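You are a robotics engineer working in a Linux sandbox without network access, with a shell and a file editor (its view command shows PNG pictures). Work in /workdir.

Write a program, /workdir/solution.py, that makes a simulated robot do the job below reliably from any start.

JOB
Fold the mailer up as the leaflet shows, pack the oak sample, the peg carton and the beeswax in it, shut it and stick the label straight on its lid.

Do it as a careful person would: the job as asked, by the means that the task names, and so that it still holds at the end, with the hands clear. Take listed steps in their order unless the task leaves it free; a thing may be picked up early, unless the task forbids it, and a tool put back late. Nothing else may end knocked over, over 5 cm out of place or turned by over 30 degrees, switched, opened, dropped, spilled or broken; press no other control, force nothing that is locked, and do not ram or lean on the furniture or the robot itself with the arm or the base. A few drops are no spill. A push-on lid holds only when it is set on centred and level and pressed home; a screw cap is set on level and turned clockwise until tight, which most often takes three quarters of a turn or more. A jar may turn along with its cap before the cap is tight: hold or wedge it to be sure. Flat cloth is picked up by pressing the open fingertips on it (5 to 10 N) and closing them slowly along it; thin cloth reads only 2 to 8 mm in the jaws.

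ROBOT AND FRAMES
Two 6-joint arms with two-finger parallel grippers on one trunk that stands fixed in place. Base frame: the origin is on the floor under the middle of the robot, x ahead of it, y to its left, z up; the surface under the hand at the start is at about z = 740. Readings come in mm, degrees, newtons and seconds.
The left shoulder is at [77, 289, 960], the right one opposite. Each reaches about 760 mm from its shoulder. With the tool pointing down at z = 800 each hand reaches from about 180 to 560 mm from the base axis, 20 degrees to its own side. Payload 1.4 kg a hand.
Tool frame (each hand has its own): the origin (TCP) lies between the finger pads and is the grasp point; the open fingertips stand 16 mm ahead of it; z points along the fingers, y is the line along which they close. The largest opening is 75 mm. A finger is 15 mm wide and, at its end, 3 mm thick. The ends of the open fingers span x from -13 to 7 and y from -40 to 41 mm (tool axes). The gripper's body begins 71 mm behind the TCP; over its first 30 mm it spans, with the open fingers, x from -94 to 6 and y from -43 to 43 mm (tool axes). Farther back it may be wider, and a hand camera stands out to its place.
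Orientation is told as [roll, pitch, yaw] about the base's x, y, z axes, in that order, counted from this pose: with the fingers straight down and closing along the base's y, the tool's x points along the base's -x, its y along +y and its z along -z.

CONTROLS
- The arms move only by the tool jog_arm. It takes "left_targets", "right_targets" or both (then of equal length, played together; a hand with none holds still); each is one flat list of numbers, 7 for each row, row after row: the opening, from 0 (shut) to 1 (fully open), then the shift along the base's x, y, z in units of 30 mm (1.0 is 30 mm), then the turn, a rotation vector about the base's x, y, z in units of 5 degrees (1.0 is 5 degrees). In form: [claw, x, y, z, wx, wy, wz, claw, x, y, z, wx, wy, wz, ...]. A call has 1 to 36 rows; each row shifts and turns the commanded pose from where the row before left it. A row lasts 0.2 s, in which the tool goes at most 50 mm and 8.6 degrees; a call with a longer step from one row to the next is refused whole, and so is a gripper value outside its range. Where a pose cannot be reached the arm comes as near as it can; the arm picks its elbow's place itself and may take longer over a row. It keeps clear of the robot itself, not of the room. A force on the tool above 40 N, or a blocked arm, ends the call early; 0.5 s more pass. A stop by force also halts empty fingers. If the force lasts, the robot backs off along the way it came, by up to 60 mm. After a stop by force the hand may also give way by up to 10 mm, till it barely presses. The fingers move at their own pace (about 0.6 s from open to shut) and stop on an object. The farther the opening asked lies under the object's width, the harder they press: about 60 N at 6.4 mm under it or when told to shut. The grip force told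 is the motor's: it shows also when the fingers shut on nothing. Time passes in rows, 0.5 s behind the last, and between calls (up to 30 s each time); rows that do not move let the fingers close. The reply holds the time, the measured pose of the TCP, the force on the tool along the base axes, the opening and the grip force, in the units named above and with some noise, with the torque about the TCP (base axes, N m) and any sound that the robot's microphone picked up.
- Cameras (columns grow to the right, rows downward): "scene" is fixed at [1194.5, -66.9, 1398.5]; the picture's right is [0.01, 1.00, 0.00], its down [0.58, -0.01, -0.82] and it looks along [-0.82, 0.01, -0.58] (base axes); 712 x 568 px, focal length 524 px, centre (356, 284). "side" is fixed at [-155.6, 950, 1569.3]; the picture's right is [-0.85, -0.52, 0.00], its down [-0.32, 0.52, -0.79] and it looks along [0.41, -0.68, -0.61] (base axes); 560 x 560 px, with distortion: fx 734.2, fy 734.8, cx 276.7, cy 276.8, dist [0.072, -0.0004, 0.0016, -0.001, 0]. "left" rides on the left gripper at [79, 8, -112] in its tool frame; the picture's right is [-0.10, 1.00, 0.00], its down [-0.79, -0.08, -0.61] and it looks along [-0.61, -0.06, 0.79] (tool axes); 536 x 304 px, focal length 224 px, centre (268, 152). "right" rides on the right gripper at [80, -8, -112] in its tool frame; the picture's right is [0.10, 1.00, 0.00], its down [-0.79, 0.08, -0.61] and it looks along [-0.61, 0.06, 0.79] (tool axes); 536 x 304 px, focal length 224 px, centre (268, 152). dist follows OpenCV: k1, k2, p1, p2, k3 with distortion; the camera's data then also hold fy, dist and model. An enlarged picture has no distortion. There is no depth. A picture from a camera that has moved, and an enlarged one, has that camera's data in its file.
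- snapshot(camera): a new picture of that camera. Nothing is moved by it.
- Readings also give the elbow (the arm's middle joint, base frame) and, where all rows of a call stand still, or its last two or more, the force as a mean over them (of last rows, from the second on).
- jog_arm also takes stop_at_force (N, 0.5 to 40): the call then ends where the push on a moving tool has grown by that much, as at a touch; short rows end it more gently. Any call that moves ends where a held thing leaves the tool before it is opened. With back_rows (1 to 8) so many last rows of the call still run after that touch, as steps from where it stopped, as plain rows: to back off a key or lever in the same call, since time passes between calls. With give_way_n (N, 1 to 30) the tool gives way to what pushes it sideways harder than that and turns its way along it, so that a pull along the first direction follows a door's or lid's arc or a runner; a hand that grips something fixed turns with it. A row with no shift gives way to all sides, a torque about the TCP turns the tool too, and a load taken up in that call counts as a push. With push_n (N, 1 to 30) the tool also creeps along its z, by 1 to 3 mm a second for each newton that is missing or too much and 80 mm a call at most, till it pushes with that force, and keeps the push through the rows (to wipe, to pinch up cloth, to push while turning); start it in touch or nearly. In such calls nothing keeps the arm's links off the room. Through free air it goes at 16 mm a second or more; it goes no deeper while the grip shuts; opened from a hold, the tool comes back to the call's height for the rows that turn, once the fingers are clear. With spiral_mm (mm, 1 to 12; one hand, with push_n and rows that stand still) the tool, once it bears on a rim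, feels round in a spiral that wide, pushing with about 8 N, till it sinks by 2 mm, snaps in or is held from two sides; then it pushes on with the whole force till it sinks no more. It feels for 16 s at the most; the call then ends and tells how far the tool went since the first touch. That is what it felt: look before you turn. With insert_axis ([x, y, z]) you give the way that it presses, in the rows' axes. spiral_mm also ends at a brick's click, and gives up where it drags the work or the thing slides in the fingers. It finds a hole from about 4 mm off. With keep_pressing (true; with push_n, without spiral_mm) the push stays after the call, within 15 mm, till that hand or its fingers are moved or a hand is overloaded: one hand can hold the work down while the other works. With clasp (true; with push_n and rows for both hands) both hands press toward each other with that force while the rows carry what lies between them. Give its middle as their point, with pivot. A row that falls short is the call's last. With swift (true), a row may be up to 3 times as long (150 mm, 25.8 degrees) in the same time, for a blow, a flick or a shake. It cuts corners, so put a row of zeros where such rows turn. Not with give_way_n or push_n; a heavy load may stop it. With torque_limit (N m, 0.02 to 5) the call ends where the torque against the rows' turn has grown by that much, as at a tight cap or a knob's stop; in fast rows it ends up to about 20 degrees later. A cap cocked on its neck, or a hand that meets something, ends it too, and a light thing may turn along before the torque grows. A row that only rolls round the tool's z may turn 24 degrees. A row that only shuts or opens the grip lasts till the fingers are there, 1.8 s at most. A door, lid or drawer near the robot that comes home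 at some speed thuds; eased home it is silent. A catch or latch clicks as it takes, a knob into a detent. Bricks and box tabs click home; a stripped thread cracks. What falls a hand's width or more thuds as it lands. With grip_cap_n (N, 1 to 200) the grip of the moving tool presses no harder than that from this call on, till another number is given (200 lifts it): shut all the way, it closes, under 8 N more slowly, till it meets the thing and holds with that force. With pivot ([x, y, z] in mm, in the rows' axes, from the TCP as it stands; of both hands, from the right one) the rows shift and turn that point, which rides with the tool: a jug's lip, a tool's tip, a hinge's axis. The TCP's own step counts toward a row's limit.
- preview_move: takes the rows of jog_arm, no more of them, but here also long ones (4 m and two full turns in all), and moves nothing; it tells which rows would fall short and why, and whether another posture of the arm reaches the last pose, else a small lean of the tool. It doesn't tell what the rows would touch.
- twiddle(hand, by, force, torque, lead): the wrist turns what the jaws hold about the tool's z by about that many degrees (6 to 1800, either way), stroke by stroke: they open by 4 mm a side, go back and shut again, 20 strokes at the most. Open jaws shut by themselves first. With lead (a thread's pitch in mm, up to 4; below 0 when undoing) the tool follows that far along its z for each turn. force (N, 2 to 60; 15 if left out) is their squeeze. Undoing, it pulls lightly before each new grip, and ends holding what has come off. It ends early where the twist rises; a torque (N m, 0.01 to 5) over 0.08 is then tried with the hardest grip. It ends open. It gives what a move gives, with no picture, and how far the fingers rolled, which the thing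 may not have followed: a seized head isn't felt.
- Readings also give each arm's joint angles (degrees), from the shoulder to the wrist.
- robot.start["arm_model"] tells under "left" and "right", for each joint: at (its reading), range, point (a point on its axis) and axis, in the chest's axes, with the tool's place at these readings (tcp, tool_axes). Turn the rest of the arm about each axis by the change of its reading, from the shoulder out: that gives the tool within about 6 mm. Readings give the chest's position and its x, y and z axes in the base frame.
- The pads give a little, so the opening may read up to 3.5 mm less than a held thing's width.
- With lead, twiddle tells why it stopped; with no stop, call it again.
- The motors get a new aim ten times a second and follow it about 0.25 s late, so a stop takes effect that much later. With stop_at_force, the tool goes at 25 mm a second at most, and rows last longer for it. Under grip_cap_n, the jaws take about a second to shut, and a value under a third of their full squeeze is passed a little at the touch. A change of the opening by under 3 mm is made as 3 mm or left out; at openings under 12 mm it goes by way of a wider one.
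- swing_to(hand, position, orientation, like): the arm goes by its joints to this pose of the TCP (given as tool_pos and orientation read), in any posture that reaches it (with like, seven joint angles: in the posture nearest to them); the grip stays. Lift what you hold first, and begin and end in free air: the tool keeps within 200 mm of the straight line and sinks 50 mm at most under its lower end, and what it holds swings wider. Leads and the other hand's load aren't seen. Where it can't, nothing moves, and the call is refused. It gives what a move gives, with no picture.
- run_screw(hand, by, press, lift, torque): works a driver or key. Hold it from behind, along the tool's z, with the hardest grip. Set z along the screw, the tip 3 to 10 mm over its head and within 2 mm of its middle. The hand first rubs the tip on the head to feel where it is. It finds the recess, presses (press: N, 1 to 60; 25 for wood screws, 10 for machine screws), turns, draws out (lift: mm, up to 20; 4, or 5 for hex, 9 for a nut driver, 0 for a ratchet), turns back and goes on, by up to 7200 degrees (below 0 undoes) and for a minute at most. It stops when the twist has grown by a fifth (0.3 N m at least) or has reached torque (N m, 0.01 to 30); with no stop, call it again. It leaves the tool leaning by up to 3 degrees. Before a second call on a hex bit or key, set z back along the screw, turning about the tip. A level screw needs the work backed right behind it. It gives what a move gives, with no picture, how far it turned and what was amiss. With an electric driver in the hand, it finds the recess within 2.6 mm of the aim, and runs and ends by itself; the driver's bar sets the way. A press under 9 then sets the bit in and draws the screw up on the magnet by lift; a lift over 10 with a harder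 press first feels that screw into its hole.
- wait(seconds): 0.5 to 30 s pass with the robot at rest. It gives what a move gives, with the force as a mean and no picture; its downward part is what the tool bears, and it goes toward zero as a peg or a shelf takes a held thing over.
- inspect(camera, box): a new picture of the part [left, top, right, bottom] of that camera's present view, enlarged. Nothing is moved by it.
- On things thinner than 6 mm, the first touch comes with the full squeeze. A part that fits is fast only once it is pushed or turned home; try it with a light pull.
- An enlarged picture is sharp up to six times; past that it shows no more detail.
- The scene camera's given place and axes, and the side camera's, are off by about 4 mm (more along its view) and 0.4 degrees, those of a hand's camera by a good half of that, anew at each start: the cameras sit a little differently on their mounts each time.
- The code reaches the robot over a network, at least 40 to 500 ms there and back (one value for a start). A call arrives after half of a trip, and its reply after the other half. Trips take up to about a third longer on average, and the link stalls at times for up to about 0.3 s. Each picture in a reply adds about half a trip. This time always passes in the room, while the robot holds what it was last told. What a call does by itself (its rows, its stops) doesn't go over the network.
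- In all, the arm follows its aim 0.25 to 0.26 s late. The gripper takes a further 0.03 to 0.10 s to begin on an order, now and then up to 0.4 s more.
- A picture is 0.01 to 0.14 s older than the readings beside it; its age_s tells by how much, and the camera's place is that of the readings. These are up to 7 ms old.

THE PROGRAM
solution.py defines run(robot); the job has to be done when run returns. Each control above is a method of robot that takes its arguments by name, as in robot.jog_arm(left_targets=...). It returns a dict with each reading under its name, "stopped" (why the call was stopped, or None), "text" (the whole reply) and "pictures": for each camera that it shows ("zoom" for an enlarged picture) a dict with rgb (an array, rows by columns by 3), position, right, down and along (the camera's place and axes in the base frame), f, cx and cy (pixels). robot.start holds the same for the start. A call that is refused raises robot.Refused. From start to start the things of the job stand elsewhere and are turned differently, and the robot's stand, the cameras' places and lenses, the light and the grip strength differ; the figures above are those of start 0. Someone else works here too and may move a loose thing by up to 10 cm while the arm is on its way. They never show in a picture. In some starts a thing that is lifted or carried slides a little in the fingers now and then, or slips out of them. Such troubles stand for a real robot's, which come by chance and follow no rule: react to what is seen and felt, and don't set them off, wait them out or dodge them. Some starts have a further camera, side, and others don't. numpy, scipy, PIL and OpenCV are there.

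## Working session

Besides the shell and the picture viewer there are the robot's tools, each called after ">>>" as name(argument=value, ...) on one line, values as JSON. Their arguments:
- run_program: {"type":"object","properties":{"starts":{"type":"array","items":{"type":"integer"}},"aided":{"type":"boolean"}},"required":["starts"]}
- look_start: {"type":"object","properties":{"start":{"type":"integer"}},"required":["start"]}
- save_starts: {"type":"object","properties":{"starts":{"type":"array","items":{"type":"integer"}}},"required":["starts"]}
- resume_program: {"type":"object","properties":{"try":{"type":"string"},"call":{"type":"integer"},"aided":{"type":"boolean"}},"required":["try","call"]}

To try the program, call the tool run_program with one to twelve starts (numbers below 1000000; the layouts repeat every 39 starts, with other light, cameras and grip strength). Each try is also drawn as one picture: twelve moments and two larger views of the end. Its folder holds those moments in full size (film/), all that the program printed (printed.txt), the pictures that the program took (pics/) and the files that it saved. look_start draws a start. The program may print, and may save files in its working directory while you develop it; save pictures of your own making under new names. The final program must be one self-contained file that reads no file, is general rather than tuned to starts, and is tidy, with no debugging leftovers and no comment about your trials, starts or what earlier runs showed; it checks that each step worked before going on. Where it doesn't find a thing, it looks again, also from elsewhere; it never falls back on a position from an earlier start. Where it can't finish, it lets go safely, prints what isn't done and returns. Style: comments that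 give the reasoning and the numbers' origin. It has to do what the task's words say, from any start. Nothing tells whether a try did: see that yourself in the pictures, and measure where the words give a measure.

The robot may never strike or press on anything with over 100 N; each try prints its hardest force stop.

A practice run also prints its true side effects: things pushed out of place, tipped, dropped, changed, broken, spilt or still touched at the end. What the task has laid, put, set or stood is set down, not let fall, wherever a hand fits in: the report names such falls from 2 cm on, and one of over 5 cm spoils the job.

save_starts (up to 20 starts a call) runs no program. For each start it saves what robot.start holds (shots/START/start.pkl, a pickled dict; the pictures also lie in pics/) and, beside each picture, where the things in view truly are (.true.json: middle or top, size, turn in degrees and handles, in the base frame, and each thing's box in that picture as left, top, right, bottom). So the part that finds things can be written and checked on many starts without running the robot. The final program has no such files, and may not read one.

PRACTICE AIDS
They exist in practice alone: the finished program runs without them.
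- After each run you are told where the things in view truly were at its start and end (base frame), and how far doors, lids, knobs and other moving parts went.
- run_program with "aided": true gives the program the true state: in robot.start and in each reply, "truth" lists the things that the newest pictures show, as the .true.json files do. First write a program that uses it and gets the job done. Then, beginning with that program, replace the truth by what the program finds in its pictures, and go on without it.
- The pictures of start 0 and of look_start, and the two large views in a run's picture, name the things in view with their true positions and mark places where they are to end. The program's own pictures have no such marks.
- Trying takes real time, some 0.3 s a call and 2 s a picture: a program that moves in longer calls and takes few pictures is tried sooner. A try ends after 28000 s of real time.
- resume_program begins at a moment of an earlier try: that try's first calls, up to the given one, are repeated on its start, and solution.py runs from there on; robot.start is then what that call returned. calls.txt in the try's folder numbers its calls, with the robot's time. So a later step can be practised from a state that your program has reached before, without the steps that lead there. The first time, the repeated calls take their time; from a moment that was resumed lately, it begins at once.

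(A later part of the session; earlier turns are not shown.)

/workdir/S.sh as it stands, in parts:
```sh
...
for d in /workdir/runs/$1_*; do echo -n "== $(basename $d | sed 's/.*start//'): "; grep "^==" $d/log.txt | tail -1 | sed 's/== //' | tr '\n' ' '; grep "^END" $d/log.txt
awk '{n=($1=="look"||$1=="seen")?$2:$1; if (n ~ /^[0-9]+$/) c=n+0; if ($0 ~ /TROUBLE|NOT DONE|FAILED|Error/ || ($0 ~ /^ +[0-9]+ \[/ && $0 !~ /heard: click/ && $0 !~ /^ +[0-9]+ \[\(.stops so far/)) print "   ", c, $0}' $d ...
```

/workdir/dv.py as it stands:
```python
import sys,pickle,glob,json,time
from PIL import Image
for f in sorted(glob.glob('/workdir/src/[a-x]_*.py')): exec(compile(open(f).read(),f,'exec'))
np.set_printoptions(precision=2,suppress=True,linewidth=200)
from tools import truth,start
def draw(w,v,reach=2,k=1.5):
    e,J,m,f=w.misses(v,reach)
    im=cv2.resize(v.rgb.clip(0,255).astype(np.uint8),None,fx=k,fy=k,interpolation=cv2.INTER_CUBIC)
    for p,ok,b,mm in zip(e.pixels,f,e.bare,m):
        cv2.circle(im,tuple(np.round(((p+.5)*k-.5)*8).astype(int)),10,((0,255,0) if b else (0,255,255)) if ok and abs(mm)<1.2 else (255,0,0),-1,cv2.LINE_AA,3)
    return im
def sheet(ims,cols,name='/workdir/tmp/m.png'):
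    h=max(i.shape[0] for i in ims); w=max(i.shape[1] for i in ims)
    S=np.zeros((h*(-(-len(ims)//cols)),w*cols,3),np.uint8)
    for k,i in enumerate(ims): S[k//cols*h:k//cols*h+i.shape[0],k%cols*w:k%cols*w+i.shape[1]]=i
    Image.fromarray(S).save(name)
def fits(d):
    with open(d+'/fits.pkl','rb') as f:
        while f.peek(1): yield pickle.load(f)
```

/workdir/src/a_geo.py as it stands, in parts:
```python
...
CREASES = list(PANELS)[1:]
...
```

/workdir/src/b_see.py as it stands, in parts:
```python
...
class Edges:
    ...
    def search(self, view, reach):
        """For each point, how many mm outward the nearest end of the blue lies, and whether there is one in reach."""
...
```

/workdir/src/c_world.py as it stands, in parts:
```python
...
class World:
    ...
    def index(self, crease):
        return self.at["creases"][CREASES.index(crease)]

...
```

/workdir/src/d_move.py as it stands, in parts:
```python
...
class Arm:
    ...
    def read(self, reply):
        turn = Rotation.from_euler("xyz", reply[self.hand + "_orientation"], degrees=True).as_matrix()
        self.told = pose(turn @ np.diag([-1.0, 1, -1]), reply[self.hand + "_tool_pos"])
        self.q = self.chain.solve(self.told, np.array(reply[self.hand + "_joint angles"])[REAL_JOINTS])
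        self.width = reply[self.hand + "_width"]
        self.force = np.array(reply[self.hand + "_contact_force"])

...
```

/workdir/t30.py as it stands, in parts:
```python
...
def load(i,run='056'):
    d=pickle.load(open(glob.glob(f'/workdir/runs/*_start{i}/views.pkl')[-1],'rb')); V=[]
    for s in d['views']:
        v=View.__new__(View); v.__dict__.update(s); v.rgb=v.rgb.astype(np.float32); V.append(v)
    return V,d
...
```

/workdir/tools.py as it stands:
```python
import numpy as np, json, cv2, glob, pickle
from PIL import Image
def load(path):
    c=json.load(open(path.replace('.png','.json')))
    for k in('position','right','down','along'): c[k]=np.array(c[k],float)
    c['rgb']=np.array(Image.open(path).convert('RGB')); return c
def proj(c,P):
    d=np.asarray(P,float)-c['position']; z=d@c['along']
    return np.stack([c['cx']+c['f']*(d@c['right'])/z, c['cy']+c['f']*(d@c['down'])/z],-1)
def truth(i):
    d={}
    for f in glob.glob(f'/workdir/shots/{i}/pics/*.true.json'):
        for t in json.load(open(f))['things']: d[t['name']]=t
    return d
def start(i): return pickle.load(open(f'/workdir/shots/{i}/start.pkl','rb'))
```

```bash
cd /workdir && for s in 112 114 83; do echo "-- $s"; awk '/ spread:/{on=1} on{print} /== raise/{on=0}' runs/067_start$s/log.txt | sed -E 's/ +/ /g; s/\[ /[/g' | cut -c1-200 | awk '!(/look/ && p==$2) {print} {p=$2}'; done
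```

```text
-- 112
331 t=476 spread: l [-90 1 65] err[-3 -2 -2] w69.4 g0 F[1 1 20] M=389,-4,741,-90,0 lfe=89 lbe=90 low=16 fw=90 bw=88
 look 333 201/367 [385.3 -2. -90.2] fr=90 ba=89 li=-27 rfe=91 rbe=92 ro=19 lfe=91 lbe=93 lo=17 | M=389,-4,741,-90,0 lfe=89 lbe=90 low=16 fw=90 bw=88
335 t=484 upright: r [91 -11 133] err[-4 1 4] w74.8 g0 F[2 -4 2] M=389,-4,743,-90,1 riw=7 lfe=89 lbe=89 rwt=7 low=16 row=84 rfe=90
336 t=486 level: r [39 -17 70] err[5 2 -5] w70.7 g1 F[2 2 5] M=388,-4,741,-90,0 rwt=86 riw=12 rfe=90 row=90 lfe=89 lbe=89 rbe=91 low=16 fw=90
337 t=488 45: r [55 -17 40] err[5 2 -1] w50.0 g0 F[1 -2 4] M=388,-4,741,-90,0 rfe=90 riw=39 row=89 rwt=98 lfe=88 rbe=90 lbe=89 low=16 fw=90
338 t=489 72: r [67 -17 33] err[-2 2 3] w27.5 g1 F[3 -3 2] M=388,-4,741,-90,0 rfe=90 riw=57 row=89 rwt=98 rbe=90 lfe=88 lbe=89 low=16 fw=90
339 t=492 pinched 0: r [85 -18 31] err[-3 1 0] w22.1 g14 F[4 -3 3] M=388,-4,741,-90,0 rfe=90 riw=65 row=89 rwt=97 rbe=90 lfe=88 lbe=89 low=16 fw=90
340 t=494 pinched 13: r [88 -18 32] err[0 1 1] w15.6 g24 F[-4 2 2] M=388,-4,741,-90,0 rfe=90 row=89 riw=98 rwt=74 rbe=90 lfe=88 lbe=89 low=16 fw=90
341 t=496 pinched 13: r [88 -18 32] err[0 1 1] w15.3 g51 F[-4 3 2] M=388,-4,741,-90,0 rfe=90 row=89 riw=98 rwt=74 rbe=90 lfe=88 lbe=89 low=16 fw=90
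342 t=498 pinched 0: r [91 -18 32] err[2 1 1] w8.5 g50 F[4 -1 5] M=388,-4,741,-90,0 rfe=90 riw=104 row=90 rwt=77 rbe=90 lfe=88 lbe=89 low=16 fw=89
 345 ['heard: click, click', ('heard', 'click, click')]
345 t=503 drawn down: r [92 -19 18] err[4 0 -8] w11.2 g10 F[6 -2 13] M=388,-4,741,-90,0 rfe=90 row=90 riw=100 rwt=80 rbe=90 lfe=88 lbe=89 low=16 fw=89
347 t=507 opened: r [91 -19 19] err[2 0 -3] w32.3 g0 F[1 0 0] M=388,-4,742,-90,0 rfe=90 row=90 riw=99 rwt=80 rbe=90 lfe=88 lbe=89 low=16 fw=89
 look 349 164/260 [385.3 -5.3 -90.5] fr=90 ba=89 li=-27 rfe=91 rbe=92 ro=89 rt=90 ri=90 lfe=91 lbe=93 lo=16 | M=388,-4,742,-90,0 lfe=88 lbe=89 rwt=80 low=16 rfe=90 riw=99 row=90
351 t=512 home: r [88 -2 72] err[1 -2 0] w0.0 g36 F[1 0 16] M=388,-4,741,-90,0 rwt=86 riw=94 row=90 lfe=88 lbe=89 rfe=90 rbe=90 low=16
 look 357 209/467 [385.4 -6.1 -90.8] fr=90 ba=88 li=-27 rfe=91 rbe=92 ro=90 rt=90 ri=90 lfe=91 lbe=93 lo=17 | M=389,-4,741,-90,0 rwt=86 low=16 row=90 lfe=88 rfe=90 riw=94
== raise the walls and roll the right side done at call 358 t=520
-- 114
353 t=518 spread: l [-90 1 66] err[-3 -2 0] w70.2 g0 F[1 2 21] M=383,-1,742,-84,0 lfe=88 lbe=90 low=19 fw=89 bw=87
 look 355 208/366 [377.2 0.3 -83.6] fr=89 ba=88 li=-30 rfe=90 rbe=91 ro=19 lfe=91 lbe=93 lo=20 | M=383,-1,742,-84,0 lfe=88 lbe=90 low=19 fw=89 bw=87
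358 t=526 upright: r [91 -9 132] err[-4 3 3] w74.5 g0 F[2 -6 -1] M=383,-1,742,-84,0 riw=6 lfe=88 lbe=90 rwt=7 low=19 row=85 rfe=90
359 t=528 level: r [38 -20 69] err[4 -1 -6] w70.6 g0 F[1 1 4] M=383,-1,741,-84,0 rwt=87 riw=12 rfe=90 row=90 lfe=88 lbe=90 rbe=92 low=19 fw=89
360 t=530 45: r [55 -20 38] err[5 -1 -2] w49.9 g0 F[2 -4 3] M=383,-1,741,-84,0 rfe=90 riw=40 row=89 rwt=98 lfe=88 lbe=89 rbe=90 low=19 fw=89
361 t=531 72: r [67 -19 32] err[-2 0 2] w27.8 g0 F[4 -6 2] M=383,-1,741,-84,0 rfe=90 riw=58 row=89 rwt=98 lfe=88 rbe=90 lbe=89 low=19 fw=89
362 t=533 pinched 0: r [86 -20 31] err[-3 -1 0] w22.3 g15 F[4 -3 3] M=383,-1,741,-84,0 rfe=90 riw=65 row=89 rwt=97 rbe=90 lfe=88 lbe=89 low=19 fw=89
363 t=536 pinched 13: r [89 -20 31] err[0 -1 0] w15.0 g26 F[-5 2 2] M=383,-1,741,-84,0 rfe=90 riw=100 row=89 rwt=73 rbe=90 lfe=88 lbe=89 low=19 fw=89
364 t=537 pinched 13: r [89 -20 31] err[1 -1 0] w14.5 g53 F[-6 5 3] M=383,-1,741,-84,0 rfe=90 riw=100 row=89 rwt=73 rbe=90 lfe=88 lbe=89 low=19 fw=89
365 t=540 pinched 0: r [91 -20 31] err[3 -1 0] w8.5 g53 F[4 -4 4] M=383,-1,741,-84,0 rfe=90 riw=103 row=90 rwt=77 lfe=87 rbe=90 lbe=89 low=19 fw=88
 368 ['heard: click, click', ('heard', 'click, click')]
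368 t=544 drawn down: r [92 -22 16] err[3 -3 -10] w10.8 g10 F[3 1 12] M=383,-1,741,-84,0 rfe=90 row=90 riw=100 rwt=80 lfe=87 rbe=90 lbe=89 low=19 fw=88
370 t=548 opened: r [91 -21 18] err[3 -2 -4] w32.2 g0 F[-2 3 -3] M=383,-1,742,-84,0 rfe=90 row=90 riw=99 rwt=80 lfe=87 rbe=90 lbe=89 low=19 fw=88
 look 372 168/259 [378.2 -2.6 -83.6] fr=89 ba=88 li=-30 rfe=90 rbe=91 ro=89 rt=90 ri=90 lfe=91 lbe=93 lo=20 | M=383,-1,742,-84,0 lfe=87 lbe=89 rwt=80 low=19 rfe=90 riw=99 row=90
377 t=556 home: r [87 -3 72] err[0 -3 0] w0.0 g38 F[1 -1 15] M=383,-1,741,-84,0 rwt=86 riw=93 row=90 lfe=87 lbe=89 rfe=90 rbe=90 low=19
 look 383 250/486 [378.4 -2.6 -84. ] fr=89 ba=88 li=-30 rfe=90 rbe=91 ro=90 rt=90 ri=90 lfe=91 lbe=93 lo=20 | M=383,-1,741,-84,0 rwt=86 low=19 row=90 lfe=88 rfe=90 riw=93
== raise the walls and roll the right side done at call 384 t=564
-- 83
378 t=572 spread: l [-86 7 67] err[0 4 1] w69.7 g0 F[0 0 21] M=373,100,742,-99,0 lbe=88 lfe=90 low=16 bw=88 fw=91
 look 380 224/362 [368.1 99.2 -99.3] fr=91 ba=88 li=-29 rfe=94 rbe=92 ro=21 lfe=91 lbe=92 lo=16 | M=373,100,742,-99,0 lbe=88 lfe=90 low=16 bw=88 fw=91
382 t=580 upright: r [90 -11 134] err[-5 1 4] w74.7 g0 F[4 -4 0] M=373,101,745,-99,2 riw=7 lbe=88 lfe=90 rwt=7 low=16 row=84 rfe=89
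383 t=583 level: r [41 -17 69] err[6 2 -6] w70.7 g1 F[2 1 4] M=373,101,741,-99,0 rwt=87 riw=11 rfe=90 row=90 lbe=86 lfe=87 rbe=90 low=16
384 t=584 45: r [56 -17 39] err[6 2 -1] w49.6 g1 F[4 -2 5] M=373,101,741,-99,0 rfe=90 row=89 riw=42 rwt=98 lbe=86 rbe=90 lfe=87 low=16 fw=91
385 t=586 72: r [66 -16 34] err[-3 3 4] w27.9 g1 F[7 -6 3] M=373,101,741,-99,0 rfe=90 riw=56 row=89 rwt=98 lbe=86 rbe=90 lfe=87 low=16 fw=91
386 t=588 pinched 0: r [85 -17 32] err[-3 2 1] w21.7 g15 F[3 -4 3] M=373,101,741,-99,0 rfe=90 riw=65 row=89 rwt=97 lbe=86 rbe=90 lfe=87 low=16 fw=91
387 t=590 pinched 13: r [88 -17 33] err[-1 2 2] w15.8 g27 F[-7 2 3] M=373,101,741,-99,0 rfe=90 row=89 riw=98 rwt=74 lbe=86 rbe=90 lfe=87 low=16
388 t=592 pinched 13: r [88 -17 33] err[-1 2 2] w15.6 g54 F[-9 5 3] M=373,101,741,-99,0 rfe=90 riw=98 row=89 rwt=74 lbe=86 rbe=90 lfe=87 low=16
389 t=594 pinched 0: r [90 -17 33] err[1 2 2] w8.6 g48 F[5 -3 3] M=373,101,741,-99,0 rfe=90 riw=109 row=90 rwt=71 lbe=85 rbe=90 lfe=87 low=16
 392 ['heard: click, click', ('heard', 'click, click')]
392 t=600 drawn down: r [92 -19 14] err[3 0 -12] w11.6 g8 F[2 1 11] M=373,101,741,-99,0 rfe=90 row=90 riw=100 rwt=80 lbe=85 rbe=90 lfe=87 low=16
394 t=602 opened: r [90 -18 18] err[1 1 -4] w32.5 g0 F[-3 1 -3] M=373,101,743,-99,1 rfe=90 row=90 riw=99 rwt=80 lbe=85 rbe=90 lfe=87 low=16
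 look 396 135/269 [370.6 97.5 -98.9] fr=92 ba=88 li=-29 rfe=94 rbe=92 ro=90 rt=90 ri=90 lfe=91 lbe=92 lo=16 | M=373,101,743,-99,1 lbe=85 lfe=87 rwt=80 low=16 rfe=90 riw=99 row=90 rbe=90
398 t=607 home: r [90 -1 72] err[3 -1 0] w0.0 g36 F[1 0 16] M=373,101,741,-99,0 rwt=80 riw=99 row=90 lbe=82 lfe=85 rfe=90 rbe=90 low=16
 look 404 200/432 [368.1 96.8 -99.5] fr=91 ba=88 li=-29 rfe=94 rbe=92 ro=90 rt=90 ri=90 lfe=91 lbe=92 lo=16 | M=373,101,741,-99,0 rwt=80 low=16 row=90 lfe=86 riw=99 rfe=90
== raise the walls and roll the right side done at call 405 t=616
```

```bash
cd /workdir && cat > t66.py <<'F'
import glob,re,sys
for d in sorted(glob.glob('runs/0[67][0-9]_*')):
    L=open(d+'/log.txt').read().split('\n'); out=[]
    def g(l,k):
        m=re.search(r' '+k+r'=(-?\d+)',l.split('M=')[-1] if 'M=' in l else l); return m[1] if m else '--'
    s=''; n=0
    for i,l in enumerate(L):
        m=re.search(r' (level|45|72): ([rl])',l)
        if m:
            h=m[2]
            if m[1]=='level': s+=f" | {h} fe{g(l,h+'fe')} be{g(l,h+'be')} "; n=0
            s+=f" {g(l,h+'wt')}/{g(l,h+'iw')}"
        if re.search(r'pinched \d+:',l): n+=1
        if 'click, click' in l and s: s+=f' ok{n}'
    if s: print(d[5:].replace('_start','/'),s[:190])
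F
python3 t66.py
```

```text
060/1  | r fe90 be90  68/24 79/68 78/78 25/74 19/80 | r fe89 be89  46/103 50/115 53/114 | r fe90 be88  30/74 28/69 28/69
060/10  | r fe91 be90  69/23 71/71 75/82
060/12  | r fe90 be90  65/28 73/67 74/85
060/2  | r fe91 be90  68/24 73/72 76/82 31/106 29/108 | l fe90 be50  --/-- --/-- --/--
060/20  | r fe90 be92  85/12 98/37 98/56 ok4 | l fe90 be90  86/12 98/40 98/59 ok4
060/36  | r fe90 be90  67/23 75/68 77/82
060/4  | r fe91 be90  13/78 4/92 2/96 2/94 2/96 2/94 2/96 2/94 2/96 | r fe90 be89  --/60 9/60 9/60 | r fe91 be85  --/57 8/57 8/57
060/6  | r fe90 be90  68/24 98/46 98/58 ok4 | l fe90 be90  86/12 98/43 98/57 ok4
060/71  | r fe90 be92  70/22 98/50 98/60 55/76 65/91 ok3 | l fe90 be91  85/12 98/41 98/58 ok4
061/0  | r fe90 be90  80/12 98/40 98/58 ok4 | l fe90 be90  88/12 98/46 98/59 ok4
061/1  | r fe90 be90  85/12 98/42 98/56 ok4 | l fe90 be90  84/12 98/40 98/56 ok4
061/10  | r fe90 be90  82/12 98/39 98/58 ok4 | l fe92 be91  84/12 98/47 98/57 ok4
061/11  | r fe90 be91  85/11 98/42 98/56 ok4 | l fe90 be90  81/12 98/39 98/56 ok4
061/12  | r fe90 be90  83/12 98/37 98/59 ok3 | l fe90 be90  80/12 95/50 98/60 ok4
061/2  | r fe90 be91  82/12 98/40 98/56 ok3 | l fe91 be91  82/12 94/45 95/60 ok4
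061/36  | r fe90 be91  82/12 98/39 98/56 | l fe92 be92  77/14 82/62 81/77 52/92 61/100 --/114 -5/120 26/72 24/66 43/108 48/116
061/4  | r fe90 be90  82/12 97/43 98/60 ok4 | l fe90 be90  85/12 91/50 98/57 ok4
061/5  | r fe90 be91  84/12 98/41 98/57 ok4 | l fe90 be90  80/12 98/41 98/57 ok4
061/6  | r fe90 be90  81/12 98/42 98/57 ok4 | l fe90 be90  83/12 94/46 98/56 ok4
061/8  | r fe90 be90  83/12 98/46 98/56 ok4 | l fe91 be90  81/12 98/44 98/57 ok4
062/13  | r fe90 be90  81/12 98/43 98/56 ok4 | l fe90 be90  79/12 98/40 98/56 ok4
062/14  | r fe90 be91  82/12 98/45 98/56 ok4 | l fe90 be90  82/12 98/40 98/56 ok4
062/15  | r fe90 be91  84/12 98/41 98/58 ok3 | l fe90 be90  80/12 98/44 98/56 ok4
062/16  | r fe90 be90  85/11 98/41 98/58 ok4 | l fe90 be90  81/12 98/46 98/57 ok4
062/17  | r fe90 be90  80/12 98/42 98/56 ok4 | l fe90 be90  80/12 89/51 98/57 ok4
062/18  | r fe90 be90  82/12 98/43 98/58 ok4 | l fe90 be90  80/12 89/51 98/56 ok4
062/19  | r fe90 be90  80/12 98/45 98/57 ok4 | l fe90 be91  83/12 98/43 98/57 ok4
062/21  | r fe90 be92  86/12 98/41 98/57 ok4 | l fe90 be91  82/12 98/41 98/60 ok4
062/22  | r fe90 be90  83/12 98/42 98/56 ok4 | l fe90 be90  83/12 96/48 98/56 ok4
062/23  | r fe90 be90  78/12 98/42 98/56 ok4 | l fe90 be90  85/12 98/41 98/58 ok4
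062/7  | r fe90 be90  86/12 98/42 98/57 ok4 | l fe90 be90  84/12 98/42 98/57 ok4
062/9  | r fe90 be90  84/12 98/43 98/56 ok4 | l fe90 be90  83/12 98/41 98/57 ok4
066/16  | r fe91 be91  60/36 76/64 74/82
066/20  | r fe90 be90  84/12 98/40 98/57 ok4 | l fe90 be92  79/12 95/44 98/58 ok4
066/22  | r fe90 be92  85/12 98/43 98/57 ok4 | l fe90 be90  83/12 86/53 98/57 ok4
066/23  | r fe90 be90  80/12 98/43 98/56 ok4 | l fe90 be90  83/12 98/46 98/61 ok4
066/24  | r fe90 be90  80/12 98/41 98/57 ok4 | l fe90 be90  76/13 80/63 89/66 ok4
066/25  | r fe91 be90  82/12 98/41 98/57 ok4 | l fe90 be90  84/12 98/42 98/58 ok4
066/26  | r fe90 be90  86/11 98/39 98/56 ok4 | l fe90 be90  83/12 89/50 98/57 ok4
066/28  | r fe90 be90  81/12 98/41 98/56 ok4 | l fe90 be90  85/12 98/43 98/57 ok4
066/29  | r fe90 be91  79/12 98/42 98/56 ok4 | l fe90 be92  82/12 98/43 98/57 ok4
066/30  | r fe90 be92  82/12 98/46 98/56 ok4 | l fe90 be90  79/12 98/41 98/59 ok4
066/31  | r fe90 be92  83/12 88/54 96/60 ok4 | l fe91 be90  80/12 98/40 98/56 ok4
066/33  | r fe90 be90  82/12 98/42 98/56 ok4 | l fe90 be90  79/12 96/43 98/56 ok4
067/105  | r fe90 be91  84/12 96/48 96/59 ok4 | l fe90 be90  78/12 88/48 98/59 ok4
067/110  | r fe90 be90  67/28 74/74 75/82
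067/112  | r fe90 be91  86/12 98/39 98/57 ok4 | l fe90 be91  80/12 84/54 95/60 ok4
067/113  | r fe90 be91  82/12 98/40 98/57 ok4 | l fe90 be90  84/12 98/46 98/57 ok4
067/114  | r fe90 be92  87/12 98/40 98/58 ok4 | l fe90 be90  81/12 96/44 98/60 ok4
067/115  | r fe90 be92  82/12 97/46 98/56 ok4 | l fe90 be90  81/12 98/41 98/56 ok4
067/116  | r fe90 be90  76/13 72/63 83/70 ok4 | l fe90 be90  82/12 98/44 98/57 ok4
067/83  | r fe90 be90  87/11 98/42 98/56 ok4 | l fe90 be90  82/12 98/40 98/57 ok4
067/86  | r fe90 be90  86/12 98/42 98/56 ok4 | l fe90 be90  83/12 98/41 98/56 ok4
067/90  | r fe153 be90  --/-- --/-- --/-- | r fe97 be96  68/51 62/93 59/106
067/95  | r fe90 be90  68/24 79/60 79/77 35/54 36/54
067/96  | r fe90 be91  78/12 92/48 98/57 ok4 | l fe90 be90  82/12 98/42 98/56 ok4
```

```bash
cd /workdir && cat > t67.py <<'F'
import glob,re,sys,pickle
import numpy as np
def fits(d):
    out=[]
    with open(d+'/fits.pkl','rb') as f:
        while True:
            try: out.append(pickle.load(f))
            except EOFError: return out
from dv import *
for d in sorted(glob.glob('runs/06[1267]_*')):
    L=open(d+'/log.txt').read().split('\n')
    try: F=fits(d)
    except Exception as e: continue
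    pos={}
    for i,l in enumerate(L):
        m=re.match(r'(\d+) t=\d+ (both|closed|spread): l \[\s*(-?\d+)\s+(-?\d+)\s+(-?\d+)\] err\[\s*(-?\d+)\s+(-?\d+)\s+(-?\d+)\] w([\d.]+)',l)
        if m: pos[m[2]]=(int(m[1]),int(m[6]),int(m[7]),float(m[9]))
        m=re.search(r' level: r.* rwt=(\d+)',l)
        if m and 'spread' in pos:
            f=[f for f in F if f['n']>pos['spread'][0]][0]
            t=f['old']; fw=t['mailer front wall']['now']; bw=t['mailer back wall']['now']
            ci=3+np.array([CREASES.index('front'),CREASES.index('back')])
            print(d[5:].replace('_start','/').ljust(8),'both',pos['both'][1:3],'closed',pos['closed'][1:],'spread',pos['spread'][1:],'fw %.1f bw %.1f'%(fw,bw),'est',f['x'][ci].round(1),'rwt',m[1])
            break
F
python3 t67.py
```

```text
061/0    both (-7, -5) closed (-7, -8, 63.0) spread (-6, -8, 69.8) fw 88.5 bw 89.4 est [88.8 89.3] rwt 80
061/1    both (-2, -3) closed (-2, -4, 62.9) spread (-3, -5, 69.7) fw 89.1 bw 89.6 est [89.4 91.6] rwt 85
061/10   both (-5, -2) closed (-5, -4, 62.8) spread (-5, -4, 69.5) fw 89.2 bw 88.8 est [89.7 91. ] rwt 82
061/11   both (0, -5) closed (0, -3, 64.0) spread (-1, -3, 69.4) fw 89.9 bw 89.8 est [90.1 89.6] rwt 85
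061/12   both (-3, -1) closed (-4, -1, 62.4) spread (-4, -1, 70.0) fw 89.3 bw 88.4 est [91.8 89.7] rwt 83
061/2    both (-3, -1) closed (-3, -2, 63.4) spread (-2, -1, 70.0) fw 89.1 bw 88.5 est [89.5 89. ] rwt 82
061/36   both (-4, -3) closed (-4, -1, 63.4) spread (-4, -1, 69.3) fw 90.2 bw 89.4 est [90.2 90.1] rwt 82
061/4    both (-4, -4) closed (-3, -4, 62.8) spread (-3, -5, 69.4) fw 88.7 bw 89.3 est [88.7 89.4] rwt 82
061/5    both (0, -4) closed (-1, -4, 62.3) spread (-1, -3, 70.0) fw 88.2 bw 88.7 est [88.7 88.5] rwt 84
061/6    both (0, -1) closed (-1, -3, 62.9) spread (-1, -2, 69.6) fw 90.0 bw 88.1 est [90.3 88.1] rwt 81
061/8    both (1, 1) closed (1, 5, 62.8) spread (1, 7, 69.4) fw 90.1 bw 87.8 est [90.  87.4] rwt 83
062/13   both (-2, -1) closed (-2, -2, 63.2) spread (-3, -1, 70.1) fw 89.8 bw 88.7 est [90. 90.] rwt 81
062/14   both (2, 1) closed (2, 2, 62.4) spread (2, 3, 70.0) fw 90.1 bw 86.7 est [90.1 86.7] rwt 82
062/15   both (-1, 0) closed (-2, 0, 62.8) spread (-1, 2, 69.0) fw 89.9 bw 88.5 est [90.  88.3] rwt 84
062/16   both (-3, -6) closed (-4, -5, 63.6) spread (-4, -6, 69.3) fw 89.1 bw 90.1 est [89.3 92.5] rwt 85
062/17   both (-1, -2) closed (-1, 0, 62.6) spread (-1, 1, 69.1) fw 88.3 bw 88.9 est [89.1 89.3] rwt 80
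062/18   both (-4, -2) closed (-4, -3, 63.3) spread (-4, -3, 69.9) fw 89.3 bw 87.4 est [89.7 87.9] rwt 82
062/19   both (-2, -1) closed (-2, -2, 62.9) spread (-3, -2, 69.3) fw 89.5 bw 87.7 est [89.7 87.6] rwt 80
062/21   both (-2, -4) closed (-3, -5, 63.0) spread (-2, -6, 69.8) fw 89.0 bw 87.8 est [89.3 90.4] rwt 86
062/22   both (-2, -1) closed (-3, -2, 62.8) spread (-3, -2, 69.4) fw 89.6 bw 87.9 est [90.2 87.7] rwt 83
062/23   both (1, 0) closed (0, 1, 62.6) spread (1, 2, 69.3) fw 90.5 bw 87.9 est [91.5 88.9] rwt 78
062/7    both (-2, -3) closed (-3, -3, 62.6) spread (-3, -4, 69.3) fw 88.9 bw 89.4 est [89.3 90.6] rwt 86
062/9    both (0, -2) closed (-1, -2, 62.6) spread (-1, -2, 70.0) fw 88.7 bw 88.5 est [89.1 88. ] rwt 84
066/16   both (-3, 0) closed (-6, 0, 63.0) spread (-5, 1, 69.7) fw 88.3 bw 81.3 est [89.7 82.2] rwt 60
066/20   both (-5, -2) closed (-7, -4, 62.6) spread (-7, -4, 69.4) fw 89.0 bw 89.6 est [89.1 90.2] rwt 84
066/22   both (-3, 0) closed (-3, 0, 62.8) spread (-3, 1, 69.6) fw 90.0 bw 87.1 est [90.3 87.4] rwt 85
066/23   both (0, -3) closed (0, -5, 62.6) spread (0, -5, 69.3) fw 89.1 bw 87.3 est [89.6 88.9] rwt 80
066/24   both (-4, -1) closed (-5, -3, 62.7) spread (-4, -1, 69.3) fw 90.0 bw 86.9 est [89.9 88.5] rwt 80
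066/25   both (-3, -3) closed (-4, -5, 62.6) spread (-3, -5, 69.4) fw 88.9 bw 88.1 est [89.  87.7] rwt 82
066/26   both (-2, -4) closed (-4, -4, 62.5) spread (-3, -3, 69.3) fw 88.7 bw 89.0 est [89.2 89.9] rwt 86
066/28   both (0, -5) closed (0, -4, 63.2) spread (-1, -4, 69.9) fw 89.4 bw 88.7 est [89.9 88.1] rwt 81
066/29   both (-3, 0) closed (-3, 0, 63.2) spread (-3, 2, 69.9) fw 89.8 bw 87.9 est [90.2 87.5] rwt 79
066/30   both (0, -1) closed (1, -1, 63.0) spread (0, -1, 69.5) fw 89.9 bw 87.3 est [90.2 87.2] rwt 82
066/31   both (1, 1) closed (1, 0, 63.2) spread (0, 2, 69.9) fw 90.6 bw 87.0 est [90.8 86.8] rwt 83
066/33   both (0, -3) closed (-2, -1, 62.9) spread (-3, -1, 69.6) fw 89.3 bw 88.8 est [90.6 90.6] rwt 82
067/105  both (1, -5) closed (0, -4, 63.4) spread (0, -4, 69.3) fw 85.2 bw 90.4 est [86.  90.4] rwt 84
067/110  both (0, 0) closed (0, 3, 63.1) spread (0, 5, 69.5) fw 91.0 bw 87.7 est [90.9 87. ] rwt 67
067/112  both (-3, -2) closed (-4, -3, 62.9) spread (-3, -2, 69.4) fw 89.6 bw 88.3 est [90.  88.5] rwt 86
067/113  both (1, -3) closed (1, -1, 62.9) spread (1, -1, 69.7) fw 89.4 bw 88.9 est [89.7 90.3] rwt 82
067/114  both (-2, -1) closed (-3, -3, 62.3) spread (-3, -2, 70.2) fw 89.2 bw 86.6 est [89.1 88.4] rwt 87
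067/115  both (2, -1) closed (1, 0, 62.4) spread (1, 1, 69.9) fw 90.2 bw 87.3 est [91.2 86.7] rwt 82
067/116  both (-3, -3) closed (-4, -2, 63.0) spread (-4, -2, 69.7) fw 86.2 bw 86.6 est [86.2 88.1] rwt 76
067/83   both (1, 3) closed (0, 3, 62.9) spread (0, 4, 69.7) fw 90.6 bw 88.0 est [91.4 88.5] rwt 87
067/86   both (2, -1) closed (0, -1, 62.6) spread (0, 0, 69.3) fw 89.5 bw 88.7 est [89.4 88.5] rwt 86
067/90   both (-4, 0) closed (-6, 1, 62.3) spread (-6, 3, 69.9) fw 83.0 bw 81.5 est [81.5 84.6] rwt 68
067/95   both (0, 1) closed (0, 2, 62.7) spread (0, 3, 69.5) fw 90.7 bw 88.0 est [91.2 88.3] rwt 68
067/96   both (-2, -1) closed (-2, -1, 63.8) spread (-2, 0, 69.4) fw 90.3 bw 89.3 est [90.6 89.3] rwt 78
```

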